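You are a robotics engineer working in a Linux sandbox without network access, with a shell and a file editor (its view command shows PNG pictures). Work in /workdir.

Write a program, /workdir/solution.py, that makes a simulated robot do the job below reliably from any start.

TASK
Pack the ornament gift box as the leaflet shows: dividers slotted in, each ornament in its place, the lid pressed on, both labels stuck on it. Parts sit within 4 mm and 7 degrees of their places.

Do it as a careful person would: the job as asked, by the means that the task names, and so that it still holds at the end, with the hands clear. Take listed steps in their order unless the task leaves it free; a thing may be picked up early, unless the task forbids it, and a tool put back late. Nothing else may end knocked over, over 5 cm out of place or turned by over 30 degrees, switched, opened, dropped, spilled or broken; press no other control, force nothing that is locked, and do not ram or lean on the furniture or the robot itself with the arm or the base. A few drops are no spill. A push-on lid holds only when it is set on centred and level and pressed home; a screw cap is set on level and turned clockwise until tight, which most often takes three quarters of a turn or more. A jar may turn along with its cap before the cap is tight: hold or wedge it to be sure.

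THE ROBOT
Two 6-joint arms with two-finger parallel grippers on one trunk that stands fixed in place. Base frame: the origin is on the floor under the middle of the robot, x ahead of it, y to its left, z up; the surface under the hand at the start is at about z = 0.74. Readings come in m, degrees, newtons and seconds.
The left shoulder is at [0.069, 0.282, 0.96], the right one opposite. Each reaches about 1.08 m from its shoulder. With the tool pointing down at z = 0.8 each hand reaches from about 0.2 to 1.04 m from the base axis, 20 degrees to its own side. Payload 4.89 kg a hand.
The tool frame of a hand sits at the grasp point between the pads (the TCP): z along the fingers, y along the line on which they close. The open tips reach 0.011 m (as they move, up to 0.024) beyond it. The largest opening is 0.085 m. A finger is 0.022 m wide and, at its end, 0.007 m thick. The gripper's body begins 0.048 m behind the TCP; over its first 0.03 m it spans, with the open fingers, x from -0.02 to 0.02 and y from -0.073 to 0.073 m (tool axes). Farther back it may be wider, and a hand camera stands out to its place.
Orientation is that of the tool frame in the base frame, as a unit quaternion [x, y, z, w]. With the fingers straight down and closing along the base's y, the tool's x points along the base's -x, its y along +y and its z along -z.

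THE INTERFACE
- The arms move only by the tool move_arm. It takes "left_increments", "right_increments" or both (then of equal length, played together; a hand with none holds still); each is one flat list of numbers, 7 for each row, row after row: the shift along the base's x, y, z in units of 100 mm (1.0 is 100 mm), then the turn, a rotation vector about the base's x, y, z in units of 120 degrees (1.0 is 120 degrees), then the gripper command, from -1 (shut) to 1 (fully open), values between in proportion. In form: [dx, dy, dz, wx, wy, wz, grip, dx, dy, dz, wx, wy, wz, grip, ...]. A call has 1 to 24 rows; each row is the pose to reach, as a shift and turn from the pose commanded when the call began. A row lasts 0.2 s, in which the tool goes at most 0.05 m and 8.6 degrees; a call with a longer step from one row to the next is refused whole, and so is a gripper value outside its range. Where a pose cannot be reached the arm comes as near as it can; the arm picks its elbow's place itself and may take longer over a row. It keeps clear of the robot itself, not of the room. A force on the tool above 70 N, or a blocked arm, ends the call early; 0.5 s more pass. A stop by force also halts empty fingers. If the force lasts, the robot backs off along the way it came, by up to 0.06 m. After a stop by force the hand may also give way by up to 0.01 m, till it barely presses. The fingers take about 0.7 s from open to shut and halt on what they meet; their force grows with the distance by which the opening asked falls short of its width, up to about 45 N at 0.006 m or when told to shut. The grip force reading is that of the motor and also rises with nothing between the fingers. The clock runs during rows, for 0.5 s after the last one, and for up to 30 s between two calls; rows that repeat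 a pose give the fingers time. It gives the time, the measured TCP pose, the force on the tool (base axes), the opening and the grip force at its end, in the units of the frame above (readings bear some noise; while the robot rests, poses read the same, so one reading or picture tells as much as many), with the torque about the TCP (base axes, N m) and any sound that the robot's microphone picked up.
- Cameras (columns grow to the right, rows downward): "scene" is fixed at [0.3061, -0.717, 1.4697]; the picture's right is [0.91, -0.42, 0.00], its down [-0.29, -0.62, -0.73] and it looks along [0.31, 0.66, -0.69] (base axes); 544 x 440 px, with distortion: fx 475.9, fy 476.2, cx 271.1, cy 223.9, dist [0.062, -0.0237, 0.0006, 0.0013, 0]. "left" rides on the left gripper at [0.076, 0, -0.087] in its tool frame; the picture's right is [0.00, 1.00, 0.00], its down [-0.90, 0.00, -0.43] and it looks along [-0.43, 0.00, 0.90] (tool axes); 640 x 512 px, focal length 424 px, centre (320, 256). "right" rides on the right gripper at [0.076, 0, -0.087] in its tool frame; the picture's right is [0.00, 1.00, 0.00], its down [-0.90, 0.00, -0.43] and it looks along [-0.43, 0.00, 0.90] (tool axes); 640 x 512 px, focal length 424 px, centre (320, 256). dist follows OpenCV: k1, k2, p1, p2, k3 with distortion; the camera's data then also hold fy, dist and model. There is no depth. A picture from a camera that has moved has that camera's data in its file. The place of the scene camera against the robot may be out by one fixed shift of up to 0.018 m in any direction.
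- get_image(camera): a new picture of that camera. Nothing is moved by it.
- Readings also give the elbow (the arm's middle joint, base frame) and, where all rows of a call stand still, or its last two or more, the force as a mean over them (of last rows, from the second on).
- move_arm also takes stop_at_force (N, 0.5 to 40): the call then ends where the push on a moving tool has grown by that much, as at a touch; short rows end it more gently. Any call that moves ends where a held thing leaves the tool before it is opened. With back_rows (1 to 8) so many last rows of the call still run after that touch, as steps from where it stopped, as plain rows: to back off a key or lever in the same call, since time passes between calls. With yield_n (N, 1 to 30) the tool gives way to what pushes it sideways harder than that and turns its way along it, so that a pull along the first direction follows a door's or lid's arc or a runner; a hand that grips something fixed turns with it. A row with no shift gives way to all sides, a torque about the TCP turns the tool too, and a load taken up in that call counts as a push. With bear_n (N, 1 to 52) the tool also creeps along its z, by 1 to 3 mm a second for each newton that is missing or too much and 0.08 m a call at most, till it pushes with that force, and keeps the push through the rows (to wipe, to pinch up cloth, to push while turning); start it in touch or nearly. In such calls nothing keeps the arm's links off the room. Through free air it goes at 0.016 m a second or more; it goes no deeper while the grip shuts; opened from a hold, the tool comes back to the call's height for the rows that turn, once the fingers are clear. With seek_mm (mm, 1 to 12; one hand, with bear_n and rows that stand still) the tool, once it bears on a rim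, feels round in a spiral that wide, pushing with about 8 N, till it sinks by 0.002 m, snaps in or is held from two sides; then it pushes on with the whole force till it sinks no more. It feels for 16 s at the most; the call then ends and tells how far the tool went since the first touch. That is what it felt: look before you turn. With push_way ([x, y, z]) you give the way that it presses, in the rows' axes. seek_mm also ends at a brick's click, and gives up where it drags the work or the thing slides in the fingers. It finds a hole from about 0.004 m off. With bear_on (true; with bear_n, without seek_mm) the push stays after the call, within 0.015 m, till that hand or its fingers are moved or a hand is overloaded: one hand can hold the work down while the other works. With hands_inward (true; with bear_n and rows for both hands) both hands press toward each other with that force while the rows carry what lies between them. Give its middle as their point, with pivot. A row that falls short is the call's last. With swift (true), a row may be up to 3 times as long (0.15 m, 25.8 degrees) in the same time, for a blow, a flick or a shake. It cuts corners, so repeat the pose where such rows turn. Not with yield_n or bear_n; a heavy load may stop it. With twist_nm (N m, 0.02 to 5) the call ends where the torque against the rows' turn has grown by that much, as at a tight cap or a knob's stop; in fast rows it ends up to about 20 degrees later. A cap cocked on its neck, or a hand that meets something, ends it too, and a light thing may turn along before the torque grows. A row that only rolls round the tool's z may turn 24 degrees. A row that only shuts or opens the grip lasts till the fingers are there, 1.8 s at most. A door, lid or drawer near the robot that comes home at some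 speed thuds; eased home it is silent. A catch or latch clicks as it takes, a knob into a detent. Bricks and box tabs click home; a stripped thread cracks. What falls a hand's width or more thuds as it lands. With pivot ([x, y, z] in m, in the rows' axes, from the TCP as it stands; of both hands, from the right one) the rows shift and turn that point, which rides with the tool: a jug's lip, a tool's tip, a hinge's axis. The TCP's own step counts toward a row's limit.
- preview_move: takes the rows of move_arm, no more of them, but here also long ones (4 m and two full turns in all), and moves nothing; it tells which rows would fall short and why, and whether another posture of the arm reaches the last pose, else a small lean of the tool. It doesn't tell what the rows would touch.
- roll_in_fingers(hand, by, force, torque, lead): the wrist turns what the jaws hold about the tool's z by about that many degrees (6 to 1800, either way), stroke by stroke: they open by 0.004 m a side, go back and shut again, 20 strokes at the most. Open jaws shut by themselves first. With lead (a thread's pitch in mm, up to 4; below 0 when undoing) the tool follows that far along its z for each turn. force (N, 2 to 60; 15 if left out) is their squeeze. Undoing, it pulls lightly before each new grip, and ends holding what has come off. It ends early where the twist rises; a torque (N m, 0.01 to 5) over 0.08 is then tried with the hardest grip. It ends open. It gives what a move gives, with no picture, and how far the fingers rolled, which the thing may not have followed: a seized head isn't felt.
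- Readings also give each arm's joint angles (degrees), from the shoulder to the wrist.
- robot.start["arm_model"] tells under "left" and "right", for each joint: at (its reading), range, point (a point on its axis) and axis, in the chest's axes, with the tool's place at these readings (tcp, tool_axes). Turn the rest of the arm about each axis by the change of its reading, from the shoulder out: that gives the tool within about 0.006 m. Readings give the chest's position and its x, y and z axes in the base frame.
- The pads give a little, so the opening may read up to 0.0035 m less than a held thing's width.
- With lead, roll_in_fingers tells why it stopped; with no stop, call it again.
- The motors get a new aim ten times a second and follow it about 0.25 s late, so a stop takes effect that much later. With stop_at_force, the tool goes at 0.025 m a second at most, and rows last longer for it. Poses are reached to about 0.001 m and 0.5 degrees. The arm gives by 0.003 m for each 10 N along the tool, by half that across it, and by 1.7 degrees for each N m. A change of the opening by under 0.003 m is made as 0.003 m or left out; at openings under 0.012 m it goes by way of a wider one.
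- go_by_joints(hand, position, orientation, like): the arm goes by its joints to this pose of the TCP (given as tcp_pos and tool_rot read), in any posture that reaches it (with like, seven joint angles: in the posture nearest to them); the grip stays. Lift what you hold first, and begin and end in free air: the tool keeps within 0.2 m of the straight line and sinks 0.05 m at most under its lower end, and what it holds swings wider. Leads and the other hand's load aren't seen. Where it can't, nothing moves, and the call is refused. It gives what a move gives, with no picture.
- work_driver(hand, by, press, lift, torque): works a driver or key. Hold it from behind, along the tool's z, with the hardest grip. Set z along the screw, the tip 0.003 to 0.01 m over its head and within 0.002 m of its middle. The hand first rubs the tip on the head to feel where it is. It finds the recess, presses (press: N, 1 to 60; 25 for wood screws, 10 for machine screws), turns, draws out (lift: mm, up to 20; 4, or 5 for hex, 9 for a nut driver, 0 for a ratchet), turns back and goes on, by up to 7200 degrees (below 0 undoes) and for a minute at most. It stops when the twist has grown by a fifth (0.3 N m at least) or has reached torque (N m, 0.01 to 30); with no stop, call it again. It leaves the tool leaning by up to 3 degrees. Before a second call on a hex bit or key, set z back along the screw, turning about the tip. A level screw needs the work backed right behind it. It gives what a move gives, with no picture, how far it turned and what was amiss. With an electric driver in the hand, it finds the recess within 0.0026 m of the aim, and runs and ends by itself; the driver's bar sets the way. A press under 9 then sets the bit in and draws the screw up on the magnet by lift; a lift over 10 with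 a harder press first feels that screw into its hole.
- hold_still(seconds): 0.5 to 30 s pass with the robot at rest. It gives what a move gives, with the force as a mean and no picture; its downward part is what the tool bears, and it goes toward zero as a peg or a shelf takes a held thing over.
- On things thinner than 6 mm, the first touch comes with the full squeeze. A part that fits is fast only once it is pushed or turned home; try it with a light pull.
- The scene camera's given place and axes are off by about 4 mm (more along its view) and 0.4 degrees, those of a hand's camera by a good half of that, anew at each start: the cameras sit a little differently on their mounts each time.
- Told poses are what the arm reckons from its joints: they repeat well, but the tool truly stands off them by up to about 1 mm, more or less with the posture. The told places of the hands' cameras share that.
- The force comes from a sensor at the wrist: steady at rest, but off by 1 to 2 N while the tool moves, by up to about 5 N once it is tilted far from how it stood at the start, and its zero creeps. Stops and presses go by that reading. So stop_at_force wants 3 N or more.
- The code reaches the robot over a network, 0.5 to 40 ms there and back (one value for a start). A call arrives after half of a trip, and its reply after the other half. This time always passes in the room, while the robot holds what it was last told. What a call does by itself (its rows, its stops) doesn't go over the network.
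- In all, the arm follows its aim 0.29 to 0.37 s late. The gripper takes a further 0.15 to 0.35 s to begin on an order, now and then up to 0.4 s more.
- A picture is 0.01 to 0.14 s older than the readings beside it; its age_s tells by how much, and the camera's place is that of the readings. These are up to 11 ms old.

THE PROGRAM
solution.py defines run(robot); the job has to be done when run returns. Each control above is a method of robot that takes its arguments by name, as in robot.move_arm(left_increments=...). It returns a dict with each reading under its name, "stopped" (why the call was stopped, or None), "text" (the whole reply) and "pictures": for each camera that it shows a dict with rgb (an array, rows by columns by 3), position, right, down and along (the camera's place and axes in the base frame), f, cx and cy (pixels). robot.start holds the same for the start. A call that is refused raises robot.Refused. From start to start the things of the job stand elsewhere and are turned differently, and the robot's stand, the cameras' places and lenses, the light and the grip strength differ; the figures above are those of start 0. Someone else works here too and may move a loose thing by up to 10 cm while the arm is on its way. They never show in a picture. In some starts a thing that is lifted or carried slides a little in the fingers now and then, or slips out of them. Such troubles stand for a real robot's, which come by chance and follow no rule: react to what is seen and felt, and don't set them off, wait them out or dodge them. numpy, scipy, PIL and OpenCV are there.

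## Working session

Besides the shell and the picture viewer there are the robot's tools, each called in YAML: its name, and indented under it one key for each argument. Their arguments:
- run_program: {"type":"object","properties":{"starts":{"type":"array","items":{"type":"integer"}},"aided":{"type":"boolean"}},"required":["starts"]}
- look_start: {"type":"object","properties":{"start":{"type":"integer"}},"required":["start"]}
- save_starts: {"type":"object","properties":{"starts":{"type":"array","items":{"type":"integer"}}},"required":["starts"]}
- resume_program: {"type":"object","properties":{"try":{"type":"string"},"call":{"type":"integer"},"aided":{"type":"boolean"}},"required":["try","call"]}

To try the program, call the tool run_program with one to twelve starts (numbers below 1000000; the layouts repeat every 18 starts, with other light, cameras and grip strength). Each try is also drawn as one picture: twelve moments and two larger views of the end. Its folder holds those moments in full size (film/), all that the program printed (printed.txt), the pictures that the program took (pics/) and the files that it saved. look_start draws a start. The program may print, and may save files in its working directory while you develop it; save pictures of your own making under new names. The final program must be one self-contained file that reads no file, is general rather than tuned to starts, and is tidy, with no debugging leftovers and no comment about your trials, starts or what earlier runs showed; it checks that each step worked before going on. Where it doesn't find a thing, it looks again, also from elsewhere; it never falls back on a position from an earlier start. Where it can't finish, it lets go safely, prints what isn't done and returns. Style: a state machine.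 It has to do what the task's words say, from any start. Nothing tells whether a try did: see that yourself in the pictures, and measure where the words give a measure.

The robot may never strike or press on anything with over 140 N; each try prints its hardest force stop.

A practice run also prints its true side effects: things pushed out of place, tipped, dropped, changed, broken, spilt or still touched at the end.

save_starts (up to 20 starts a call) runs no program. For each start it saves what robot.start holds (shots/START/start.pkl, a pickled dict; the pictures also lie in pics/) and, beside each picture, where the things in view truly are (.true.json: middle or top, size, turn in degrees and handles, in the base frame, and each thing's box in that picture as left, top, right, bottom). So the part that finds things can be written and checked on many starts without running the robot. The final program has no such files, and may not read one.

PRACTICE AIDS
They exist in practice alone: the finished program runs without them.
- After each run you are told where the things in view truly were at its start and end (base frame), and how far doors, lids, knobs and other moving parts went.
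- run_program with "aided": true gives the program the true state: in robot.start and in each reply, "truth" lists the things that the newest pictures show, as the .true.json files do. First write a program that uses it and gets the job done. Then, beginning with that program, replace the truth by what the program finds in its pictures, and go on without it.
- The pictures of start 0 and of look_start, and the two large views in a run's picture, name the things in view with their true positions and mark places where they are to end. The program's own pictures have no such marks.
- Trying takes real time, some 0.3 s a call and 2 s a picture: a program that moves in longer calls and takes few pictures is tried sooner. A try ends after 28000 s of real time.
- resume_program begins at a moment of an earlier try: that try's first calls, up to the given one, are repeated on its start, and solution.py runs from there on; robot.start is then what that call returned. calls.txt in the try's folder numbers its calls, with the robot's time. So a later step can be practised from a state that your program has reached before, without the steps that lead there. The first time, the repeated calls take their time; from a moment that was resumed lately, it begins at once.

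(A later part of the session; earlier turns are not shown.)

```bash
cd /workdir && cat src/60_lid.py
```

```text
LID_ON = RIM + 0.0025       # height of its top when it is home
BOW_MIDDLE = 0.008          # over the lid's top


def fit_bow(view, point):
    return fit_ornament([view], "bow", Frame(point, 0.0), z_play=0.01)


class Lid(Step):
    """Takes the lid by its bow and presses it onto the tray."""

    def __init__(self, bench):
        super().__init__(bench, "the lid")
        self.snapped = False
        self.attempts = 0

    def measure(self):
        """Looks closely at each red thing that may be the bow until the lid shows under one."""
        bench = self.bench
        places = [bench.lid.pos] if bench.lid else []
        bench.lid = None
        for _ in range(8):
            likely = [t for t in bench.things if t.kind == "bow" or (SHAPES[t.kind].colour == "red" and t.blur > 0.35)]
            if not places and not likely:
                return False
            wanted = None if places else min(likely, key=lambda t: t.frame.pos[1] - (t.kind == "bow"))
            view = bench.look_at(places.pop() if places else wanted.frame.pos, 0.3, slant=10)
            bench.things = [t for t in bench.things if t is not wanted]
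            bench.note(view)
            for bow in [t for t in bench.things if t.kind == "bow" and t.blur < 0.4]:
                start = view.on_level(view.project(bow.frame.pos), LID_TOP + BOW_MIDDLE)
                share, frame = fit_lid(view, fit_bow(view, start)[1].pos, LID_TOP)
                if share > 0.35:
                    bench.lid = frame
                    bench.things = [t for t in bench.things if length(flat(t.frame.pos - frame.pos)) > 0.05]
                    return True
                bow.blur = 0.41 + length(flat(view.pos - bow.frame.pos))
        return False

    def find(self):
        return State.PICK if self.measure() else State.SEARCH

    def goal(self, turned, height=0.0):
        return Frame(at_height(self.bench.tray.pos, LID_ON + height), self.bench.tray.yaw + turned)

    def plan(self):
        bench = self.bench
        clutter = bench.clutter(but=bench.lid)
        for lean in [np.zeros(3)] + [size * heading(way) for size in (10, 20, 30) for way in (0, 180, 90, 270)]:
            for arm in bench.nearer_first(bench.lid.pos):
                room, moves = bench.room(arm), []
                for twist, turned in itertools.product((90, 270, 0, 180), (0, 180)):
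                    hold = Hold(tips_at((0, 0, 0.0025 + 0.0003 * length(lean)), twist, lean, 0.036))
                    pick, put = hold.pose(arm, bench.lid), hold.pose(arm, self.goal(turned))
                    if (self.grasp_gap(arm, pick, 0.06, 0.036, np.vstack([room, clutter])) >= 0
                            and bench.is_free(arm, [put, put.raised(0.07)], 0.036, room)):
                        cost = abs(pick.yaw - put.yaw) + 0.5 * abs(put.yaw - arm.outward(put.pos)) + 200 * (twist % 180 == 0)
                        moves.append((cost, len(moves), Move(arm, pick, 0.06, hold, turn=turned), put))
                for _, _, move, put in sorted(moves):
                    if self.can_go(arm, move.pick.backed(0.05), put.raised(0.07)):
                        return move
        raise Trouble("no arm can take it")

    def pick(self):
        bench = self.bench
        self.move = move = self.plan()
        view = self.hover()
        share, bow = fit_bow(view, bench.lid.pos + BOW_MIDDLE * UP)
        if share < 0.5 or length(flat(bow.pos - bench.lid.pos)) > 0.004:
            bench.lid = None
            bench.note(view)
            return State.FIND
        share, frame = fit_outline([view], LID, home_in([view], LID, bench.lid, 0.003, 1.5)[1])
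        move.pick = move.hold.pose(move.arm, frame if share > 0.25 else bench.lid)
        self.come_down()
        self.take(0.031, (0.032, 0.046), corners(span(0.1, 0.05), span(0.07, 0.035), (-0.015,)), 0.022)
        self.lift()
        bench.lid = None
        return State.PLACE

    def see_in_hand(self, view):
        """Measures how it sits in the fingers: its place by the bow, its turn by its outline."""
        move = self.move
        frame = move.hold.frame(move.arm.actual)
        share, bow = fit_bow(view, frame.pos + BOW_MIDDLE * UP)
        if share > 0.7:
            frame = Frame(at_height(bow.pos, frame.pos[2]), frame.yaw)
        share, lined = fit_outline([view], LID, home_in([view], LID, frame, 0.001, 2.0)[1])
        move.hold = Hold.of(Frame(frame.pos, lined.yaw if share > 0.25 else frame.yaw), move.arm.actual)

    def hook_corner(self, level):
        """Dips one corner over the tray's, draws it up against the walls and levels off."""
        arm, tray = self.move.arm, self.bench.tray
        corner = (-1) ** self.attempts * np.array([1.0, 1.0, 0.0])
        outward, dip = spin(tray.yaw) @ corner, spin(tray.yaw) @ (corner * (0.9, 1.2, 0.0))
        tipped = replace(level, lean=np.subtract(level.lean, 1.5 * dip)).raised(0.006)
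        arm.go(tipped.shifted(0.004 * outward + 0.008 * UP), step=0.003)
        if arm.touch(tipped.shifted(0.004 * outward), 4):
            raise Trouble("it caught on the tray's rim")
        arm.go(tipped.shifted(-0.0015 * outward), step=0.0005)
        if arm.touch(level.shifted(-0.0015 * outward), 5):
            raise Trouble("it caught on the tray's rim")

    def place(self):
        move, arm = self.move, self.move.arm

        def pose(height):
            return move.hold.pose(arm, self.goal(move.turn, height))

        self.see_in_hand(self.show_tray(pose(0.07)))
        arm.go(pose(0.036), step=0.015, rest=2)
        view = arm.look()
        self.bench.track_tray(view)
        self.see_in_hand(view)
        self.attempts += 1
        if self.attempts > 1:
            self.hook_corner(pose(0.026))
        else:
            arm.go(pose(0.036), step=0.003)
        if arm.touch(arm.pose.at_height(pose(0.004).pos[2]), 4) and arm.pose.pos[2] > pose(0.007).pos[2]:
            raise Trouble("it caught on the tray's rim")
        weight = arm.force[2]
        for depth in np.arange(-0.002, 0.03, 0.0015):
            arm.follow(arm.pose.at_height(pose(-depth).pos[2]), step=0.002)
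            self.snapped = "snap" in str(arm.reading.get("heard"))
            if self.snapped or arm.force[2] - weight > 52:
                break
        arm.follow(replace(arm.pose, pos=at_height(arm.pose.pos, max(arm.actual.pos[2], pose(0.0).pos[2]))), step=0.003)
        arm.grip(0.06)
        arm.go(arm.pose.backed(0.05), step=0.015, rest=0)
        return State.CHECK

    def check(self):
        bench = self.bench
        view = bench.look_at(bench.tray.pos, 0.3, slant=10)
        if not bench.track_tray(view):
            bench.refind_tray(bench.arm)
            return State.CHECK
        share, bow = fit_bow(view, self.goal(0.0, BOW_MIDDLE).pos)
        if share < 0.4 or length(flat(bow.pos - bench.tray.pos)) > 0.008:
            bench.note(view)
            return State.FIND
        if not self.snapped:
            raise Trouble("it did not snap home")
        bench.lid = self.goal(0.0)
        return State.DONE


class Label(Step):
    """Peels a label off the dispenser and sticks it on the lid, while the other hand holds the box."""
    vital = False
    PLACES = ((-0.0683, -0.0522), (0.068, -0.0523))     # on the lid
    ROWS = (0.032, -0.032)                              # on the dispenser
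    WIDTHS = (0.030, 0.025)
    STRIP = 0.0167          # a label bends at each third of its length

    def __init__(self, bench, name, index):
        super().__init__(bench, name)
        self.index = index
        self.outline = Outline([Edge(a, b, REDDER) for a, b, _ in sides(0.025, self.WIDTHS[index] / 2, 0.0)], 0.003)
        self.carried = False

    def is_on_dispenser(self, view):
        spots = corners(span(0.008, 0.002) - 0.012, self.ROWS[self.index] + span(0.008, 0.002), (0.0,))
        bare = view.colours["lime"] | view.colours["olive"]
        return view.lookup(bare, view.project(self.bench.dispenser.place(spots))).mean() < 0.5

    def keep_facing(self, frame):
        """The dispenser's new frame, the same way round as before."""
        return Frame(frame.pos, frame.yaw + 180 * (abs(wrap(frame.yaw - self.bench.dispenser.yaw)) > 90))

    def find(self):
        bench = self.bench
        view = bench.look_at(bench.dispenser.pos, 0.24, slant=10)
        score, frame = find_dispenser([view])
        if score < 0.35:
            return State.SEARCH
        bench.dispenser = self.keep_facing(fit_outline([view], DISPENSER, frame)[1])
        if not self.is_on_dispenser(view):
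            raise Trouble("it is neither on the dispenser nor in its place")
        return State.PICK

    def search(self):
        super().search()
        score, frame = find_dispenser(self.bench.views)
        if score > 0.12:
            self.bench.dispenser = self.keep_facing(frame)
        return State.FIND

    def goal(self, index, turned):
        lid = Frame(at_height(self.bench.tray.pos, LID_ON), self.bench.tray.yaw + turned)
        return Frame(lid.place((*self.PLACES[index], 0.0)), lid.yaw)

    def laying(self, arm, index, turned, side):
        """Poses from over the lid down onto it. The finger tips end on an arc round the label's free end."""
        goal, radius = self.goal(index, turned), 2.1 * self.STRIP
        arc = [(radius * (1 - np.cos(angle)), radius * np.sin(angle), lean)
               for angle, lean in zip(np.radians([70, 50, 30, 18, 7]), (30, 30, 25, 12, 0))]
        return [arm.unwound(tips_at(goal.place((x - self.STRIP / 2, 0, z)), goal.yaw + side, lean * heading(goal.yaw)))
                for x, z, lean in [(arc[0][0], 0.06, 30)] + arc]

    def holding(self, arm, poses):
        """The pose in which the other hand holds the lid down, as far as can be from this one."""
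        bench, other = self.bench, arm.partner
        blocks = np.vstack([bench.room(other, pose) for pose in poses[::2] + poses[-1:]] + [block(bench.lid, (0, 0, 0), (0, 0, 0), 0.026)])
        choices = []
        for x, y, way, yaw in itertools.product((-0.09, 0.0, 0.09), (-0.062, 0.062), range(0, 360, 45), (-90, 90, 180)):
            pose = other.unwound(tips_at(at_height(bench.tray.place((x, y, 0)), LID_ON), way + yaw, 32 * heading(way)))
            gap = min(clearance(blocks, other.spheres(p, 0.0)) for p in (pose, pose.raised(0.04)))
            choices.append((-gap, len(choices), pose))
        return next((pose for gap, _, pose in sorted(choices) if gap < -0.012), None)

    def moves(self, index, turned):
        """The ways in which a label can be taken and laid."""
        bench, dispenser = self.bench, self.bench.dispenser
        for lean, arm, side in itertools.product((45, 38, 30), bench.nearer_first(dispenser.pos), (90, -90)):
            pick = arm.unwound(tips_at(dispenser.place((-0.0328, self.ROWS[index], 0.0005)), dispenser.yaw + side,
                                       lean * heading(dispenser.yaw)))
            poses = self.laying(arm, index, turned, side)
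            if (bench.is_free(arm, [pick, pick.backed(0.03), pick.raised(0.05)] + poses, 0.046, bench.room(arm))
                    and self.holding(arm, poses) and self.can_go(arm, pick.backed(0.03), poses[0])):
                yield Move(arm, pick, 0.046 * np.cos(np.radians(lean)), Hold(Pose(np.zeros(3), side)), turn=turned)

    def plan(self):
        bench = self.bench
        for turned in (0, 180) if bench.label_turn is None else (bench.label_turn,):
            if self.index == 1 or any(self.moves(1, turned)):
                for move in self.moves(self.index, turned):
                    bench.make_way(move.arm)
                    way = bench.route(move.arm, move.pick.backed(0.03), bench.room(move.arm))
                    if way and move.arm.reaches(*way, move.pick):
                        return move
        raise Trouble("no arm can take it")

    def pick(self):
        bench = self.bench
        self.move = move = self.plan()
        arm, bench.label_turn = move.arm, move.turn
        bench.measure_tray(arm)
        bench.travel(arm, move.pick.backed(0.03), opening=move.opening, rest=2)
        view = arm.look()
        share, frame = fit_outline([view], DISPENSER, bench.dispenser)
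        if share < 0.3 or length(frame.pos - bench.dispenser.pos) > 0.002:
            return State.FIND
        if arm.touch(move.pick, 5):
            raise Trouble("the fingers met something on the way to it")
        arm.grip(0.0)
        arm.go(move.pick.raised(0.05), step=0.005)
        if self.is_on_dispenser(arm.look()):
            raise Trouble("it did not come off the dispenser")
        self.carried = True
        return State.PLACE

    def place(self):
        bench, move, arm = self.bench, self.move, self.move.arm
        other, side = arm.partner, move.hold.tool.yaw
        bench.travel(arm, self.laying(arm, self.index, move.turn, side)[0], rest=2)
        measured = bench.tray
        if bench.track_tray(arm.look()) and length(bench.tray.pos - measured.pos) < 0.0045:
            bench.tray = measured
        else:
            bench.refind_tray(arm)
        poses, goal = self.laying(arm, self.index, move.turn, side), self.goal(self.index, move.turn)
        holding = self.holding(arm, poses)
        if holding is None:
            raise Trouble("the other hand cannot hold the box")
        bench.travel(arm, poses[0])
        bench.travel(other, holding.raised(0.02), arm.pose, opening=0.0, rest=3)
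        if not other.touch(holding.raised(-0.01), 5):
            raise Trouble("the other hand did not meet the lid")
        other.bear_down(12)
        bench.arm = arm
        arm.go(poses[1], step=0.01, rest=0)
        arm.go(*poses[2:], step=0.003)
        self.carried = False
        for opening in (0.0, 0.011):
            arm.grip(opening)
            arm.touch(poses[-1].raised(-0.012), 10, step=0.002)
            arm.follow(poses[-1].raised(-0.002), step=0.003)
        for opening in (0.016, 0.022, 0.028, 0.036, 0.046):
            arm.grip(opening)
        arm.go(arm.pose.raised(0.02), step=0.003)
        for opening in (0.027, 0.0):
            pressing = arm.unwound(tips_at(goal.pos, goal.yaw + side, opening=opening))
            arm.go(pressing.raised(0.012), opening=opening, rest=4)
            arm.touch(pressing.raised(-0.008), 10, step=0.002)
            arm.go(pressing.raised(0.012), step=0.003, rest=0)
        arm.go(arm.pose.at_height(CRUISE))
        other.go(holding.raised(0.03), step=0.004)
        return State.CHECK

    def check(self):
        bench = self.bench
        if bench.label_turn is None:
            return State.FIND
        goal = self.goal(self.index, bench.label_turn)
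        for slant in (0, 25, 45):
            view = bench.look_at((goal.pos + at_height(bench.tray.pos, LID_ON)) / 2, 0.25, slant=slant)
            bench.track_tray(view)
            goal = self.goal(self.index, bench.label_turn)
            share, frame = home_in([view], self.outline, goal, 0.015, 12.0)
            if share > 0.55:
                self.judge(length(frame.pos - goal.pos) / MM, wrap(frame.yaw - goal.yaw))
                self.seen = (share, goal.local(frame.pos) / MM, wrap(frame.yaw - goal.yaw))
                return State.DONE
        return State.FIND

    def recover(self):
        for arm in (self.bench.arm, self.bench.arm.partner):
            if arm.pose.pos[2] < CRUISE - 0.03:
                arm.follow(arm.pose.raised(0.03), step=0.006)
        return State.PLACE if self.carried else State.CHECK
```

```bash
cd /workdir && cat src/25_outline.py src/52_divider.py
```

```text
# ------------------------------------------------------------------ fitting outlines

WARMER = np.array([1.0, 0.0, -1.0])
LIGHTER = np.array([0.33, 0.34, 0.33])
REDDER = np.array([1.0, 0.0, 0.0])


@dataclass
class Edge:
    """A straight edge. Seen from above, its left side exceeds its right side in `cue`.
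    With `facing`, it shows only to a camera that stands on that side of it."""
    start: tuple
    end: tuple
    cue: np.ndarray
    facing: tuple = (0.0, 0.0, 0.0)


class Outline:
    """The edges of a thing, as points along them in the thing's own frame."""

    def __init__(self, edges, spacing=0.005):
        rows = []
        for edge in edges:
            start, run = np.array(edge.start, float), np.subtract(edge.end, edge.start)
            count = max(2, int(length(run) / spacing))
            rows += [np.r_[start + run * (k + 0.5) / count, run / length(run), edge.cue, edge.facing]
                     for k in range(count)]
        self.points, self.tangents, self.cues, self.facing = np.hsplit(np.array(rows), 4)

    def in_view(self, view, spots, axes):
        """For the thing at each spot: pixels, leftward normals and what can be seen."""
        points = np.asarray(spots)[..., None, :] + self.points @ axes.T
        pixels = view.project(points)
        along = view.project(points + MM * self.tangents @ axes.T) - pixels
        along /= np.linalg.norm(along, axis=-1, keepdims=True) + 1e-9
        shown = ((view.pos - points) * (self.facing @ axes.T)).sum(-1) >= 0
        return pixels, along[..., ::-1] * [1, -1], shown, shown & view.lookup(view.clear, pixels)

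    def contrast(self, colours_at, width, scale):
        """How plainly the edges show, given the colours at a distance in pixels across them."""
        left, right = colours_at(width), colours_at(-width)
        return ((left - right) * self.cues).sum(-1) / (20 + (left + right).mean(-1) / 2)

    def score(self, views, spots, axes, step):
        """How well it shows at each spot, to within a step."""
        total, weight = 0.0, 0.0
        for view in views:
            pixels, normals, shown, seen = self.in_view(view, spots, axes)
            scale = view.f / length(spots.mean(0) - view.pos)
            contrast = self.contrast(lambda k: view.sample(view.smooth, pixels + k * normals),
                                     max(1.5, step * scale), scale)
            total = total + (contrast / (np.abs(contrast) + 0.15) * seen).sum(1)
            weight = weight + 0.3 * shown.sum(1) + 0.7 * seen.sum(1)
        return total / np.maximum(weight, 1)


class Lines(Outline):
    """An outline of thin light lines, as on clear plastic."""

    def contrast(self, colours_at, width, scale):
        middle, left, right = (colours_at(k * max(2.0, 0.0016 * scale)).mean(-1) for k in (0, 1, -1))
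        return 3 * (middle - np.maximum(left, right)) / (20 + middle)


class Creases(Outline):
    """An outline whose edges may be lighter on either side, as card is against card."""

    def contrast(self, colours_at, width, scale):
        left, right = colours_at(width), colours_at(-width)
        return 3 * np.maximum(np.abs(left - right).max(-1) / (20 + (left + right).mean(-1) / 2) - 0.025, 0)


def sides(half_x, half_y, z, middle=(0.0, 0.0)):
    """Start, end and outward direction of a level rectangle's sides, anticlockwise."""
    ring = np.array([(-1, -1), (1, -1), (1, 1), (-1, 1), (-1, -1)]) * [half_x, half_y] + middle
    outward = np.array([(0, -1, 0), (1, 0, 0), (0, 1, 0), (-1, 0, 0)], float)
    return [((*a, z), (*b, z), out) for a, b, out in zip(ring, ring[1:], outward)]


def span(half, step):
    count = int(round(half / step))
    return np.arange(-count, count + 1) * step


def search_outline(views, outline, spots, yaws, step, handicap=0.0):
    """The score and frame, out of these spots and yaws, at which the outline shows best."""
    best = (-np.inf, None)
    for yaw in yaws:
        score = outline.score(views, spots, spin(yaw), step) - handicap
        if score.max() > best[0]:
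            best = (float(score.max()), Frame(spots[score.argmax()], float(yaw)))
    return best


def home_in(views, outline, frame, reach, yaw_reach, finest=0.0006):
    """Searches round a frame in ever finer steps. Where the pictures leave it open, the frame stays."""
    radius = np.linalg.norm(outline.points[:, :2], axis=1).max()
    start, pull = frame.pos, 0.04 / reach
    while True:
        step = max(reach / 6, finest)
        yaw_step = np.degrees(step / radius)
        spots = frame.pos + corners(span(reach, step), span(reach, step), (0.0,))
        score, frame = search_outline(views, outline, spots, frame.yaw + span(yaw_reach, yaw_step), step,
                                      pull * np.linalg.norm(spots - start, axis=1))
        if step <= finest:
            return score, frame
        reach, yaw_reach = 2 * step, min(2 * yaw_step, yaw_reach)


def measure_edges(view, outline, frame, window=2.5):
    """The nearest edge at each point of an outline: indices, pixels and normals."""
    pixels, normals, _, seen = outline.in_view(view, frame.pos, frame.axes)
    steps = span(window, 0.25)
    grid = (pixels[:, None] + steps[:, None, None, None] * normals[:, None]
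            + span(3, 1)[:, None] * (normals[:, None, ::-1] * [1, -1]))
    contrast = outline.contrast(lambda k: view.sample(view.smooth, grid + k * normals[:, None]).mean(2),
                                0.75, view.scale(frame.pos))
    peak = contrast.argmax(0)
    inner = np.clip(peak, 1, len(steps) - 2)
    before, top, after = (contrast[inner + k, np.arange(len(peak))] for k in (-1, 0, 1))
    offset = steps[inner] + 0.125 * (after - before) / (2 * top - before - after + 1e-6)
    good = seen & (peak == inner) & (top > 0.04)
    return np.flatnonzero(good), (pixels + offset[:, None] * normals)[good], normals[good]


def misfit(view, outline, frame, measured):
    index, pixels, normals = measured
    return ((view.project(frame.place(outline.points[index])) - pixels) * normals).sum(1)


def fit_outline(views, outline, frame, free=3, both_ways=False):
    """Fits the first `free` figures of a frame to the edges near it: the share of the outline that agrees,
    and the frame. With `both_ways` it is the share of the lengthwise edges or of the others, whichever is less."""
    stiffness = np.array([0.05, 0.05, 0.05, 0.3, 0.05, 0.05])[:free]
    for _ in range(2):
        found = [measure_edges(view, outline, frame) for view in views]

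        def errors(change):
            parts = [misfit(v, outline, frame.moved(change), m) for v, m in zip(views, found)]
            return np.concatenate(parts + [stiffness * change])

        result = least_squares(errors, np.zeros(free), loss="soft_l1", f_scale=0.3)
        frame = frame.moved(result.x)
    shown, seen = np.sum([outline.in_view(view, frame.pos, frame.axes)[2:] for view in views], 0)
    agreeing = np.concatenate([index for index, _, _ in found])[np.abs(result.fun[:-free]) < 0.8]
    lengthwise = np.abs(outline.tangents[:, 0]) > 0.5
    groups = (lengthwise, ~lengthwise) if both_ways else (lengthwise | ~lengthwise,)
    return min(group[agreeing].sum() / max(seen[group].sum(), shown[group].sum() / 2 / len(groups), 1)
               for group in groups), frame


def fit_at_any_depth(view, outline, frame):
    """The frame in which a camera that is not yet calibrated sees an outline."""
    ray = (frame.pos - view.pos) / length(frame.pos - view.pos)
    tries = [home_in([view], outline, Frame(frame.pos + depth * ray, frame.yaw), 0.012, 3.0, 0.001)
             for depth in span(0.015, 0.003)]
    return fit_outline([view], outline, max(tries, key=lambda t: t[0])[1], free=4)


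def calibrate(views, outline, frames):
    """A camera's error on its mount, from views of one thing and its rough frame in each."""
    frame, mount = Frame(at_height(frames[0].pos, RIM), frames[0].yaw), np.zeros(6)
    for _ in range(3):
        found = [measure_edges(v, outline, f) for v, f in zip(views, frames)]

        def errors(x):
            for view in views:
                view.remount(x[:6])
            parts = [misfit(v, outline, frame.moved(x[6:]), m) for v, m in zip(views, found)]
            return np.concatenate(parts + [np.repeat(x[:6] / [6, 6, 15, 0.6, 0.6, 0.6], 16)])

        result = least_squares(errors, np.r_[mount, 0, 0, 0], loss="soft_l1", f_scale=0.3)
        mount, frame = result.x[:6], frame.moved(result.x[6:])
        errors(np.r_[mount, 0, 0, 0])
        frames = [frame] * len(views)
    return mount, frame, float(np.median(np.abs(result.fun[:-96])))


class Divider(Step):
    """Takes a divider from the rack, or from where it has fallen, and slots it into the tray."""

    def __init__(self, bench, name, slot, x):
        super().__init__(bench, name)
        self.slot, self.half = slot, slot[0]
        self.place_in_tray = (x, 0.0, DIVIDER_HEIGHT, 90.0 if x else 0.0)
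        self.outline = Outline(divider_edges(self.half), 0.004)
        self.frame = None
        self.next_move = None   # of the other hand, if this one cannot slot it in as it holds it
        self.attempts = 0

    # ---- finding it

    def measure(self, view, near, reach):
        """Its frame as it stands in the rack."""
        _, frame = home_in([view], self.outline, near, reach, 3.0)
        share, frame = fit_outline([view], self.outline, frame)
        return frame if share > 0.45 else None

    def pick_out(self, views):
        """Its score and frame, wherever it lies."""
        return find_card([without(view, self.bench.known_lines()) for view in views], self.half)

    def find(self):
        bench = self.bench
        if self.slot not in bench.racked:
            return self.find_fallen()
        expected = Frame(bench.rack.place((0.0, self.slot[1], 0.0)), bench.rack.yaw)
        view = bench.look_at(expected.pos, 0.26, slant=15)
        bench.note(view)
        self.frame = self.measure(view, expected, 0.012)
        if self.frame is None:
            return State.SEARCH
        bench.rack = Frame(self.frame.place((0.0, -self.slot[1], 0.0)), self.frame.yaw)
        return State.PICK

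    def find_fallen(self):
        bench = self.bench
        views = bench.look_round(at_height(self.frame.pos, TABLE + 0.02))
        bench.track_tray(*views, reach=0.02)
        for view in views:
            bench.note(view)
        score, frame = self.pick_out(views)
        if score < 0.58:
            return State.SEARCH
        self.frame = frame
        off_place = bench.in_tray(self.place_in_tray).local(frame.place(corners((-self.half, self.half), (0,), (0,))))
        return State.CHECK if np.abs(off_place[:, 1:]).max() < 0.003 else State.PICK

    def search(self):
        bench = self.bench
        super().search()
        score, frame = find_rack(bench.views, bench.racked, bench.tray)
        if score > 0.13:
            bench.rack = frame
        if self.slot not in bench.racked:
            self.frame = self.pick_out(bench.views)[1] or self.frame
        return State.FIND

    # ---- choosing a grip

    @staticmethod
    def holding(offset, twist, lean, width=0.0):
        return Hold(tips_at((offset, 0.0, -0.018 + abs(lean) * 0.00012), twist, (lean, 0.0, 0.0), width))

    def insertions(self, arm):
        """The ways in which an arm can slot it in, the best first: cost, hold, turn and the pose over the tray."""
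        goal, room, ways = self.bench.in_tray(self.place_in_tray), self.bench.room(arm), []
        offsets = (0.022, -0.022, 0.045, -0.045) if self.place_in_tray[0] else (0.0, 0.03, -0.03)
        for lean, offset, twist, turned in itertools.product((0, 15, -15, 30, -30, 42, -42, 52, -52), offsets,
                                                             (0, 180), (0, 180)):
            hold = self.holding(offset, twist, lean)
            put = hold.pose(arm, goal.moved((0, 0, turned)))
            if (abs(offset - 0.05 * np.tan(np.radians(lean))) < self.half + 0.01
                    and self.bench.is_free(arm, [put, put.raised(0.06)], 0.0, room)):
                cost = 100 * abs(lean) + 3000 * abs(offset) + abs(put.yaw - arm.outward(put.pos))
                ways.append((cost, hold, turned, put.raised(0.06)))
        return sorted(ways, key=lambda way: way[0])

    def plan_direct(self):
        """A pinch of its faces; if it lies aslant, closing the fingers may set it straighter."""
        bench, moves = self.bench, []
        for rank, arm in enumerate(bench.nearer_first(self.frame.pos)):
            blocks = np.vstack([bench.room(arm), bench.clutter(but=self.slot)])
            righting = [-np.sign(self.frame.roll) * skew for skew in (0, 12, 24) if skew <= abs(self.frame.roll)]
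            for (cost, hold, turned, over), skew in itertools.product(self.insertions(arm), righting):
                pick, opening = hold.pose(arm, rolled(self.frame, skew)), 0.018 + 0.0006 * abs(skew)
                if (length(pick.lean) < 58 and self.grasp_gap(arm, pick, opening, 0.0, blocks) >= 0
                        and bench.is_free(arm, [pick.backed(0.06)], 0.0, blocks)):
                    cost += 700 * rank + abs(pick.yaw - arm.outward(pick.pos)) + 150 * abs(skew)
                    moves.append((cost, len(moves), Move(arm, pick, opening, hold, turn=turned), over))
        return next((move for _, _, move, over in sorted(moves) if self.can_go(move.arm, move.pick.backed(0.05), over)), None)

    def plan_handover(self):
        """Any grip, on its faces or across its width, and the move with which the other hand takes over."""
        bench = self.bench
        arms = [(arm, np.vstack([bench.room(arm), bench.clutter()]), self.insertions(arm.partner)[:24])
                for arm in bench.nearer_first(self.frame.pos)]
        offsets = sorted(span(self.half - 0.015, 0.015), key=lambda offset: abs(abs(offset) - 0.04))
        for skew, lean, offset, side, twist, (arm, blocks, ways) in itertools.product(
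                (0, 12, -12), (0, 20, -20), offsets, (90, -90, 180, 0), (0, 180), arms):
            width = DIVIDER_HEIGHT if side % 180 else 0.0
            hold, opening = self.holding(offset, twist, lean, width), 0.045 if width else 0.024
            pick = hold.pose(arm, rolled(self.frame, side + skew))
            if (length(pick.lean) < 50 and self.grasp_gap(arm, pick.backed(0.003), opening, width, blocks) >= 0
                    and self.can_go(arm, pick.backed(0.05))):
                for meeting, taking in self.meetings(arm, hold, side, offset, ways):
                    if self.can_go(arm, pick.backed(0.05), hold.pose(arm, rolled(meeting, side))):
                        return Move(arm, pick, opening, hold, rolled(meeting, side)), taking
        raise Trouble("no arm can take it")

    def meetings(self, arm, hold, side, offset, ways):
        """Frames in the air at which the other hand can pinch it, each with that hand's move."""
        bench, other = self.bench, arm.partner
        blocks = np.vstack([bench.room(arm), bench.clutter()])
        for x, yaw, roll in itertools.product((0.52, 0.62), (0, 180, 30, 210, -30, 150), (-side / 2, side / 2)):
            meeting = Frame(np.array([x, 0.0, CRUISE + abs(side) * 0.0003]), yaw, roll=roll)
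            giving = hold.pose(arm, rolled(meeting, side))
            if length(giving.lean) > 20 + abs(side) / 2 or not bench.is_free(arm, [giving, giving.backed(0.06)], 0.05, blocks):
                continue
            room = np.vstack([bench.room(other, giving), bench.clutter()])
            for _, pinch, turned, _ in ways:
                pick = pinch.pose(other, meeting)
                apart = abs(pinch.tool.pos[0] + 0.024 * pinch.tool.axes[0, 2] - offset)
                if apart > 0.04 and self.grasp_gap(other, pick, 0.03, 0.0, room) > 0.01:
                    yield meeting, Move(other, pick, 0.03, pinch, turn=turned)

    # ---- moving it

    def pick(self):
        bench, direct = self.bench, self.plan_direct()
        self.move, self.next_move = (direct, None) if direct else self.plan_handover()
        move, view = self.move, self.hover()
        if self.slot in bench.racked:
            frame = self.measure(view, self.frame, 0.004)
            if frame is None:
                return State.FIND
            move.pick = move.hold.pose(move.arm, frame)
        elif card_outline(self.half, 0.004).score([view], self.frame.pos[None], self.frame.axes, 0.002)[0] < 0.3:
            return State.FIND
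        self.come_down()
        if move.opening > DIVIDER_HEIGHT:
            frame = move.hold.frame(move.pick)
            move.arm.touch(move.pick.backed(-0.008), 4, step=0.002)
            move.pick = move.arm.pose.backed(0.0004)
            move.arm.go(move.pick)
            move.hold = Hold.of(frame, move.pick)
        self.close()
        bench.racked = [slot for slot in bench.racked if slot is not self.slot]
        self.lift()
        return State.HAND_OVER if self.next_move else State.PLACE

    def close(self):
        squeeze, widths = (0.0342, (0.035, 0.039)) if self.move.opening > DIVIDER_HEIGHT else (0.0, (0.0005, 0.006))
        self.take(squeeze, widths, corners(span(self.half, self.half / 4), (0,), (-0.018,)), 0.022)
        self.attempts = 0

    def hand_over(self):
        bench, giving, taking = self.bench, self.move, self.next_move
        self.attempts += 1
        bench.travel(giving.arm, giving.hold.pose(giving.arm, giving.aside))
        if not giving.arm.holds:
            raise Trouble("it has slipped out of the fingers")
        bench.travel(taking.arm, taking.pick.backed(0.05), giving.arm.pose, opening=taking.opening)
        self.move = taking
        try:
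            self.come_down()
            self.close()
        except Trouble:
            self.move, bench.arm = giving, giving.arm
            taking.arm.follow(taking.pick.backed(0.06), step=0.012)
            raise
        self.next_move = None
        giving.arm.grip(giving.opening + 0.01)
        giving.arm.go(giving.arm.pose.backed(0.06), step=0.012)
        return State.PLACE

    def set_aside(self):
        """Stands it on the table, to be measured and taken anew."""
        self.let_go()
        self.frame = Frame(self.move.arm.pose.pos, 0.0)
        return State.FIND

    def place(self):
        bench, move, arm = self.bench, self.move, self.move.arm

        def pose(along, bottom, tilt=0.0, across=0.0):
            goal = bench.in_tray(self.place_in_tray).moved((0, 0, move.turn))
            return move.hold.pose(arm, Frame(at_height(goal.place((along, across, 0)), bottom + DIVIDER_HEIGHT), goal.yaw, tilt))

        self.show_tray(pose(0.0, RIM + 0.03))
        self.attempts += 1
        tilt = np.degrees(0.006 / self.half)
        arm.go(pose(-0.005, RIM + 0.014, tilt), step=0.02)
        if arm.touch(pose(-0.005, RIM + 0.002, tilt), 5):
            raise Trouble("its lower end did not go into the tray")
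        arm.go(pose(0.0022, RIM + 0.002, tilt), step=0.003)
        if arm.touch(pose(0.0022, RIM - 0.004), 6) or arm.touch(pose(0.0012, RIM - 0.008), 6):
            raise Trouble("it caught on the way in")
        for across in MM * np.array([0, 1, -1, 2, -2]):
            if across:
                arm.go(pose(0.0012, 0.0, across=across).at_height(arm.pose.pos[2] + 0.004), step=0.002)
            arm.touch(pose(0.0012, FLOOR - 0.003, across=across), 12)
            short = arm.actual.pos[2] - pose(0.0, FLOOR).pos[2]
            if short < 0.004:
                break
        if short > 0.011:
            raise Trouble("it did not go all the way down")
        arm.grip(0.012)
        arm.go(arm.pose.backed(0.04), step=0.015, rest=0)
        return State.CHECK

    def check(self):
        bench = self.bench
        bench.measure_tray(bench.arm)
        self.frame, arm = bench.in_tray(self.place_in_tray), bench.arm
        yaw = arm.outward(self.frame.pos) + wrap(self.frame.yaw - arm.outward(self.frame.pos), 180)
        for x in (-0.035, 0.035):
            if not -0.004 < self.feel_top(arm, self.frame.place((x, 0.0, 0.0)), yaw, 6) < 0.003:
                return State.FIND
        bench.slotted.append((self.half, self.place_in_tray))
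        return State.DONE

    def recover(self):
        arm = self.move.arm if self.move and self.move.arm.load is not None else self.bench.arm
        if arm.load is not None:
            self.frame = self.move.hold.frame(arm.actual)
        carried = arm.load is not None and arm.holds
        if arm.pose.pos[2] < CRUISE - 0.03:
            arm.follow(arm.pose.raised(0.05) if carried else arm.pose.backed(0.05), step=0.015)
        self.bench.arm = arm
        if not carried:
            arm.load = None
            return State.FIND
        if self.attempts > 1:
            return State.SET_ASIDE
        return State.HAND_OVER if self.next_move else State.PLACE
```

```bash
cd /workdir && cat harness.py ed.py sol.sh sm.py; cat t_surv.py; cat viz.py | head -60
```

```text
# development wrapper: logs states, compares with truth when aided
import sys; sys.path.insert(0,'/workdir')
import core, pickle, time, traceback, os, json
from core import *
np.set_printoptions(precision=1,suppress=True,linewidth=200)
KIND={'red bauble':'red','gold bauble':'gold','red yarn ball':'yarn','gilded pine cone':'cone','berry sprig':'sprig','cinnamon bundle':'cinnamon'}
class Spy:
    def __init__(s,robot): s._r=robot; s.n=0; s.pics=0; s.truth=None; s.t=0; s.log=open('moves.txt','w')
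    def __getattr__(s,k):
        v=getattr(s._r,k)
        if k in('move_arm','get_image','preview_move','hold_still'):
            def f(**kw):
                r=v(**kw); s.n+=1
                if k=='get_image': s.truth=r.get('truth'); s.pics+=1
                if k=='move_arm':
                    s.t=r['time']
                    h='left' if 'left_increments' in kw else 'right'
                    if r['stopped'] and 'as much as was asked' not in r['stopped']: print('      !',s.n,r['stopped'][:90],'w %.1f'%(r[h+'_gripper_width']*1000))
                    print(s.n,h[0],'t%.0f'%s.t,np.array(r[h+'_tcp_pos'])*1000,'F',np.array(r[h+'_ft_force']),'T',np.array(r[h+'_wrist_torque'])*1000,'w %.1f'%(r[h+'_gripper_width']*1000),'rows',len(kw[h+'_increments'])//7,'stop',kw.get('stop_at_force'),(r['stopped'] or '')[:60],file=s.log,flush=True)
                    if r.get('heard'): print('      heard',s.n,r['heard'])
                return r
            return f
        return v
def tframe(x):
    k=KIND.get(x['name']); c=np.array(x['centre'],float)
    return Frame(c,x['yaw']-(90 if k in('cone','sprig') else 0))
def ttray(spy,b):
    t=[x for x in spy.truth or [] if 'kraft tray' in x['name']]
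    return t and Frame(at_height(t[0]['centre'],RIM),b.tray.yaw+wrap(t[0]['yaw']-b.tray.yaw,180))
def run(robot,first=0,restore=None,hook=None,last=99,lost=None,drop=False,film=False):
    spy=Spy(robot); S={}; real=sys.stdout; sys.stdout=open('log.txt','w',buffering=1)
    look=Arm.look
    def look2(a):
        v=look(a); v.call=spy.n; S['v']=v
        pickle.dump(dict(rgb=v.rgb.astype(np.uint8),f=v.f,cx=v.centre[0],cy=v.centre[1],position=v.told_pos,right=v.told_axes[:,0],down=v.told_axes[:,1],along=v.told_axes[:,2],opening=a.opening,mount=a.mount,grey=a.grey,truth=spy.truth,pose=(a.actual.pos,a.actual.yaw,a.actual.lean),tray=S['b'].tray and (S['b'].tray.pos,S['b'].tray.yaw),tag=S.get('tag')),open('v%04d.pkl'%spy.n,'wb'))
        return v
    Arm.look=look2
    play=Arm._play
    def play2(a,poses,opening,**kw):
        if film and S.get('tag',('',''))[1]=='place' and 'label' in S['tag'][0] and a is S['b'].arm and a.pose.pos[2]<.86 and S['b'].arm.partner.pose.pos[2]<.83:
            if len(poses)>8 and not kw:
                for k in range(0,len(poses),4):
                    r=play(a,poses[k:k+4],opening); a.look()
                return r
            r=play(a,poses,opening,**kw); a.look(); return r
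        return play(a,poses,opening,**kw)
    Arm._play=play2
    ag=core.agenda
    def agenda2(b):
        S['b']=b; steps=ag(b)
        if restore:
            d=pickle.load(open(restore,'rb')); spy.n=d.pop('n')
            for n,(m,g,ask,p) in d.pop('arms').items(): a=b.arms[n]; a.mount,a.grey,a.asked=m,g,ask; a.pose=pose_from(*a._measured(),p)
            b.arm=b.arms[d.pop('arm')]; b.racked=[r for r in RACK if r in d['racked']]; d.pop('racked'); b.__dict__.update(d)
        if restore: b.slotted=[(s.half,s.place_in_tray) for s in steps[1:min(first,4)]]
        if lost: b.racked=list(RACK[first:]); steps[first].frame=Frame(np.array([*lost,TABLE]),0.)
        if drop:
            for st in steps[1:4]:
                def place(st=st,f=st.place):
                    if hasattr(st,'dropped'): return f()
                    st.dropped=1; arm=st.move.arm; rng=np.random.default_rng(int(abs(b.tray.pos[0])*1e6)+len(b.racked))
                    goal=st.move.hold.pose(arm,b.in_tray(st.place_in_tray).moved((0,0,st.move.turn))).at_height(CRUISE-.02)
                    b.travel(arm,arm.pose.at_height(CRUISE).toward(goal,rng.uniform(.1,1)),rest=0); l=arm.load; arm.grip(.03); arm.grip(0.); arm.load=l
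                    raise Trouble('test drop')
                st.place=place
        for i,st in enumerate(steps):
            st.i=i
            for name in [s.value for s in State if hasattr(st,s.value)]:
                def wrapd(st=st,name=name,f=getattr(st,name)):
                    S['tag']=(st.name,name); print('--',st.name,name,file=spy.log); n0=spy.n; t0=time.process_time()
                    if name=='find' and not hasattr(st,'begun'):
                        st.begun=1; print('#%d %s  @%d t=%.0f'%(st.i,st.name,spy.n,spy.t))
                        d={k:v for k,v in b.__dict__.items() if k not in('arms','arm')}; d['n']=spy.n; d['arm']=b.arm.name; d['arms']={n:(a.mount,a.grey,a.asked,a.pose.yaw) for n,a in b.arms.items()}
                        if st.i: pickle.dump({**d,'views':[slim(v) for v in b.views]},open('state%02d.pkl'%st.i,'wb'))
                    try: r=f()
                    finally: pass
                    o=''
                    m=st.move
                    if name=='pick' and m: o+=' %s lean %.0f yaw %.0f open %.0f w %.1f %s'%(m.arm.name,length(m.pick.lean),m.pick.yaw,m.opening*1000,m.arm.opening*1000,'ASIDE' if m.aside else '')
                    if name=='find' and isinstance(st,Divider) and st.slot not in b.racked and st.frame:
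                        c=st.frame.place((0,0,-.018)); xs=[x for x in spy.truth or [] if x['name'].endswith(' divider')]
                        o+=' LOOSE p%.0f r%.0f z%.0f'%(st.frame.pitch,st.frame.roll,(c[2]-TABLE)*1000)
                        if xs: x=min(xs,key=lambda x:length(c-x['centre'])); o+=' e%.1f t%d'%(length(c-x['centre'])*1000,x['tilt'])
                    if name=='check' and getattr(st,'lying',None): o+=' err %s'%np.array(st.error())
                    if st.i==0 and name=='check': o+=' %s %s lid %s'%(b.arms['left'].mount,b.arms['right'].mount,b.lid)
                    if name=='check' and hasattr(st,'seen'): o+=' seen %.2f %s %.1f'%st.seen
                    T=b.tray and ttray(spy,b)
                    if T and name in('check','place'):
                        o+=' trayerr %s'%np.r_[T.local(b.tray.pos)[:2]*1000,b.tray.yaw-T.yaw]
                        if isinstance(st,Ornament) and name=='check':
                            g=b.in_tray(st.place_in_tray); G=Frame(T.place((*st.place_in_tray[:2],0)),T.yaw+st.place_in_tray[3]); sg=np.array([1,np.sign(st.place_in_tray[1])])
                            xs=[x for x in spy.truth if KIND.get(x['name'])==st.kind and length(flat(G.local(x['centre'])))<.03]
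                            for x in xs: o+=' TRUE %s tilt %s'%(np.r_[((x['centre']-G.pos)@spin(T.yaw))[:2]*1000*sg,0 if st.kind in BALLS else wrap(tframe(x).yaw-G.yaw,180 if st.kind=='cinnamon' else 360)],x['tilt'])
                    if hook: o+=hook(st,name,r,spy,S) or ''
                    print('   %s>%s @%d cpu %.0f%s'%(name,r.value,spy.n,time.process_time()-t0,o))
                    return r
                setattr(st,name,wrapd)
        return steps[first:last+1]
    core.agenda=agenda2
    try: core.run(spy)
    except Exception: traceback.print_exc(file=sys.stdout)
    finally: core.agenda=ag; Arm.look=look; Arm._play=play
    print('calls',spy.n,'pics',spy.pics,'t',spy.t); sys.stdout=real; L=open('log.txt').read().splitlines(); print('\n'.join(L[-2:])[-400:])
def slim(v):
    import copy; w=copy.copy(v); w.__dict__.pop('colours',None); w.rgb=v.rgb.astype(np.uint8); return w
def sub(f,a,b,n=1):
    f='/workdir/src/'+f if '/' not in f and f[0].isdigit() else f
    s=open(f).read(); assert s.count(a)>=1,(f,a[:60]); open(f,'w').write(s.replace(a,b,n))
def cut(f,a,b,new):
    f='/workdir/src/'+f if '/' not in f and f[0].isdigit() else f
    s=open(f).read(); i=s.index(a); j=s.index(b,i) if b else len(s); open(f,'w').write(s[:i]+new+s[j:])
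#!/bin/sh
# sol.sh 'args'
sh /workdir/build.sh
printf "import sys; sys.path.insert(0,'/workdir')\nimport harness\ndef run(robot): harness.run(robot,$1)\n" > /workdir/solution.py
import re,glob,sys
for d in sorted(glob.glob('/workdir/runs/%03d_*'%int(sys.argv[1].split(':')[0])),key=lambda d:int(d.split('start')[1])):
    if ':' in sys.argv[1] and not d.endswith('start'+sys.argv[1].split(':')[1]): continue
    out=[]
    for blk in open(d+'/log.txt').read().split('\n#'):
        i=blk.lstrip('#').split()[0]; o=[]
        done=[l for l in blk.splitlines() if 'check>done' in l]
        if done:
            m=re.search(r'TRUE \[([^]]*)\] tilt (\d+)',done[0]) or re.search(r'seen \S+ \[([^]]*)\] (\S+)',done[0]) or re.search(r'err \[([^]]*)\]()',done[0].replace('trayerr',''))
            if m: o.append(','.join('%.0f'%float(x) for x in m[1].split()[:2])+(' y%.0f'%float(m[1].split()[2]) if abs(float(m[1].split()[2]))>2.5 else '')+(' t'+m[2] if i in('8','9','10','11') and m[2] and abs(int(m[2])-50)>3 or i in('12','13','14','15') and m[2] not in('0','') else ''))
        else: o.append('FAIL')
        for k,c in (('A','set_aside>'),('C','correct>'),('S','search>'),('F','>find')):
            n=blk.count(c)-(blk.count('set_aside>find')+blk.count('search>find') if k=='F' else 0)
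            if n>(k=='C'): o.append(k+str(n))
        tr=[re.sub(r'^the [\w ]+: ','',l)[:42] for l in blk.splitlines() if l.startswith('the ')]
        o+=['<%s>'%t+('x%d'%tr.count(t) if tr.count(t)>1 else '') for t in dict.fromkeys(tr)]
        if 'left the tool' in blk: o.append('LEFT%d'%blk.count('left the tool'))
        if 'passed its limit' in blk or 'blocked' in blk: o.append('HIT')
        if 'Traceback' in blk: o.append('CRASH')
        if o: out.append(i+':'+' '.join(o))
    print(d.split('/')[-1],' | '.join(out))
from viz import *
import os,sys
def survey(R,k=0):
    ns=[int(f[1:5]) for f in sorted(os.listdir(R)) if f[0]=='v' and f.endswith('pkl')]
    V=[lv(R,n) for n in ns[6*k:6*k+6]]
    L=V[1:3]; Rr=[V[0]]+V[3:]
    for S in (L,Rr):
        g=table_grey(S)
        for v in S: v.grey=g
    return V
if __name__=='__main__':
  for R,k in [(f'runs/052_start{s}',0) for s in (0,1,2,4,5,8)]+[('runs/052_start5',1),('runs/052_start5',2)]+[(f'runs/053_start{s}',0) for s in range(9,15)]:
    V=survey(R,k); t=find_tray(V); o=R[-7:]+' %d'%k
    for n,(s,f),O in (('tray',t,TRAY_ROUGH),('leaf',find_leaflet(V),LEAFLET),('disp',find_dispenser(V),DISPENSER),('rack',find_rack(V,RACK,t[1]),rack_outline(RACK))):
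        o+=' | %s %.2f %.2f'%(n,s,max(O.score([v],f.pos[None],f.axes,0.001)[0] for v in V))
        if n in('leaf','rack'): o+=' (%.3f %.3f %.0f)'%(f.pos[0],f.pos[1],f.yaw)
    print(o,flush=True)
from core import *
from geo import lp,gam
def overlay(v,O,f,measure=None,sc=1.5):
    measure=measure or measure_edges
    m=measure(v,O,f); e=misfit(v,O,f,m)
    im=np.clip(cv2.resize(gam(v.rgb[:,:,::-1],0.7)*(0.6+0.4*v.clear[...,None]),None,fx=sc,fy=sc,interpolation=cv2.INTER_CUBIC),0,255).astype(np.uint8)
    px,_,_,seen=O.in_view(v,f.pos,f.axes)
    for p in px[seen]: cv2.circle(im,tuple(((p+.5)*sc-.5).round().astype(int)),1,(255,0,0),-1)
    for p,x in zip(m[1],e): cv2.circle(im,tuple(((p+.5)*sc-.5).round().astype(int)),1,(0,255,0) if abs(x)<.8 else (0,0,255),-1)
    return im
def sheet(ims,n,f='tmp/a.png'):
    ims=list(ims)
    while len(ims)%n: ims.append(ims[0]*0)
    cv2.imwrite(f,np.vstack([np.hstack(ims[i:i+n]) for i in range(0,len(ims),n)]))
import pickle,glob
np.set_printoptions(precision=3,suppress=True,linewidth=200)
def lv(run,n):
    d=pickle.load(open(glob.glob(f'/workdir/runs/{run:03d}_*')[0]+f'/v{n:04d}.pkl','rb')) if isinstance(run,int) else pickle.load(open(f'{run}/v{n:04d}.pkl','rb'))
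    v=View(d,d['opening'],d['mount'],d['grey']); v.d=d; v.truth=d['truth']; v.pose=Pose(*d['pose']); v.tray=d['tray'] and Frame(*d['tray']); return v
def ttray(v):
    t=[x for x in v.truth or [] if 'kraft tray' in x['name']]
    return t and Frame(at_height(t[0]['centre'],RIM),v.tray.yaw+wrap(t[0]['yaw']-v.tray.yaw,180))
def plain(v,sc=1.0): return np.clip(cv2.resize(gam(v.rgb[:,:,::-1],0.7),None,fx=sc,fy=sc,interpolation=cv2.INTER_CUBIC),0,255).astype(np.uint8)
def dots(im,v,pts,col=(0,255,0),sc=1.0,r=1):
    for p in v.project(np.atleast_2d(pts)): cv2.circle(im,tuple(((p+.5)*sc-.5).round().astype(int)),r,col,-1)
    return im
```

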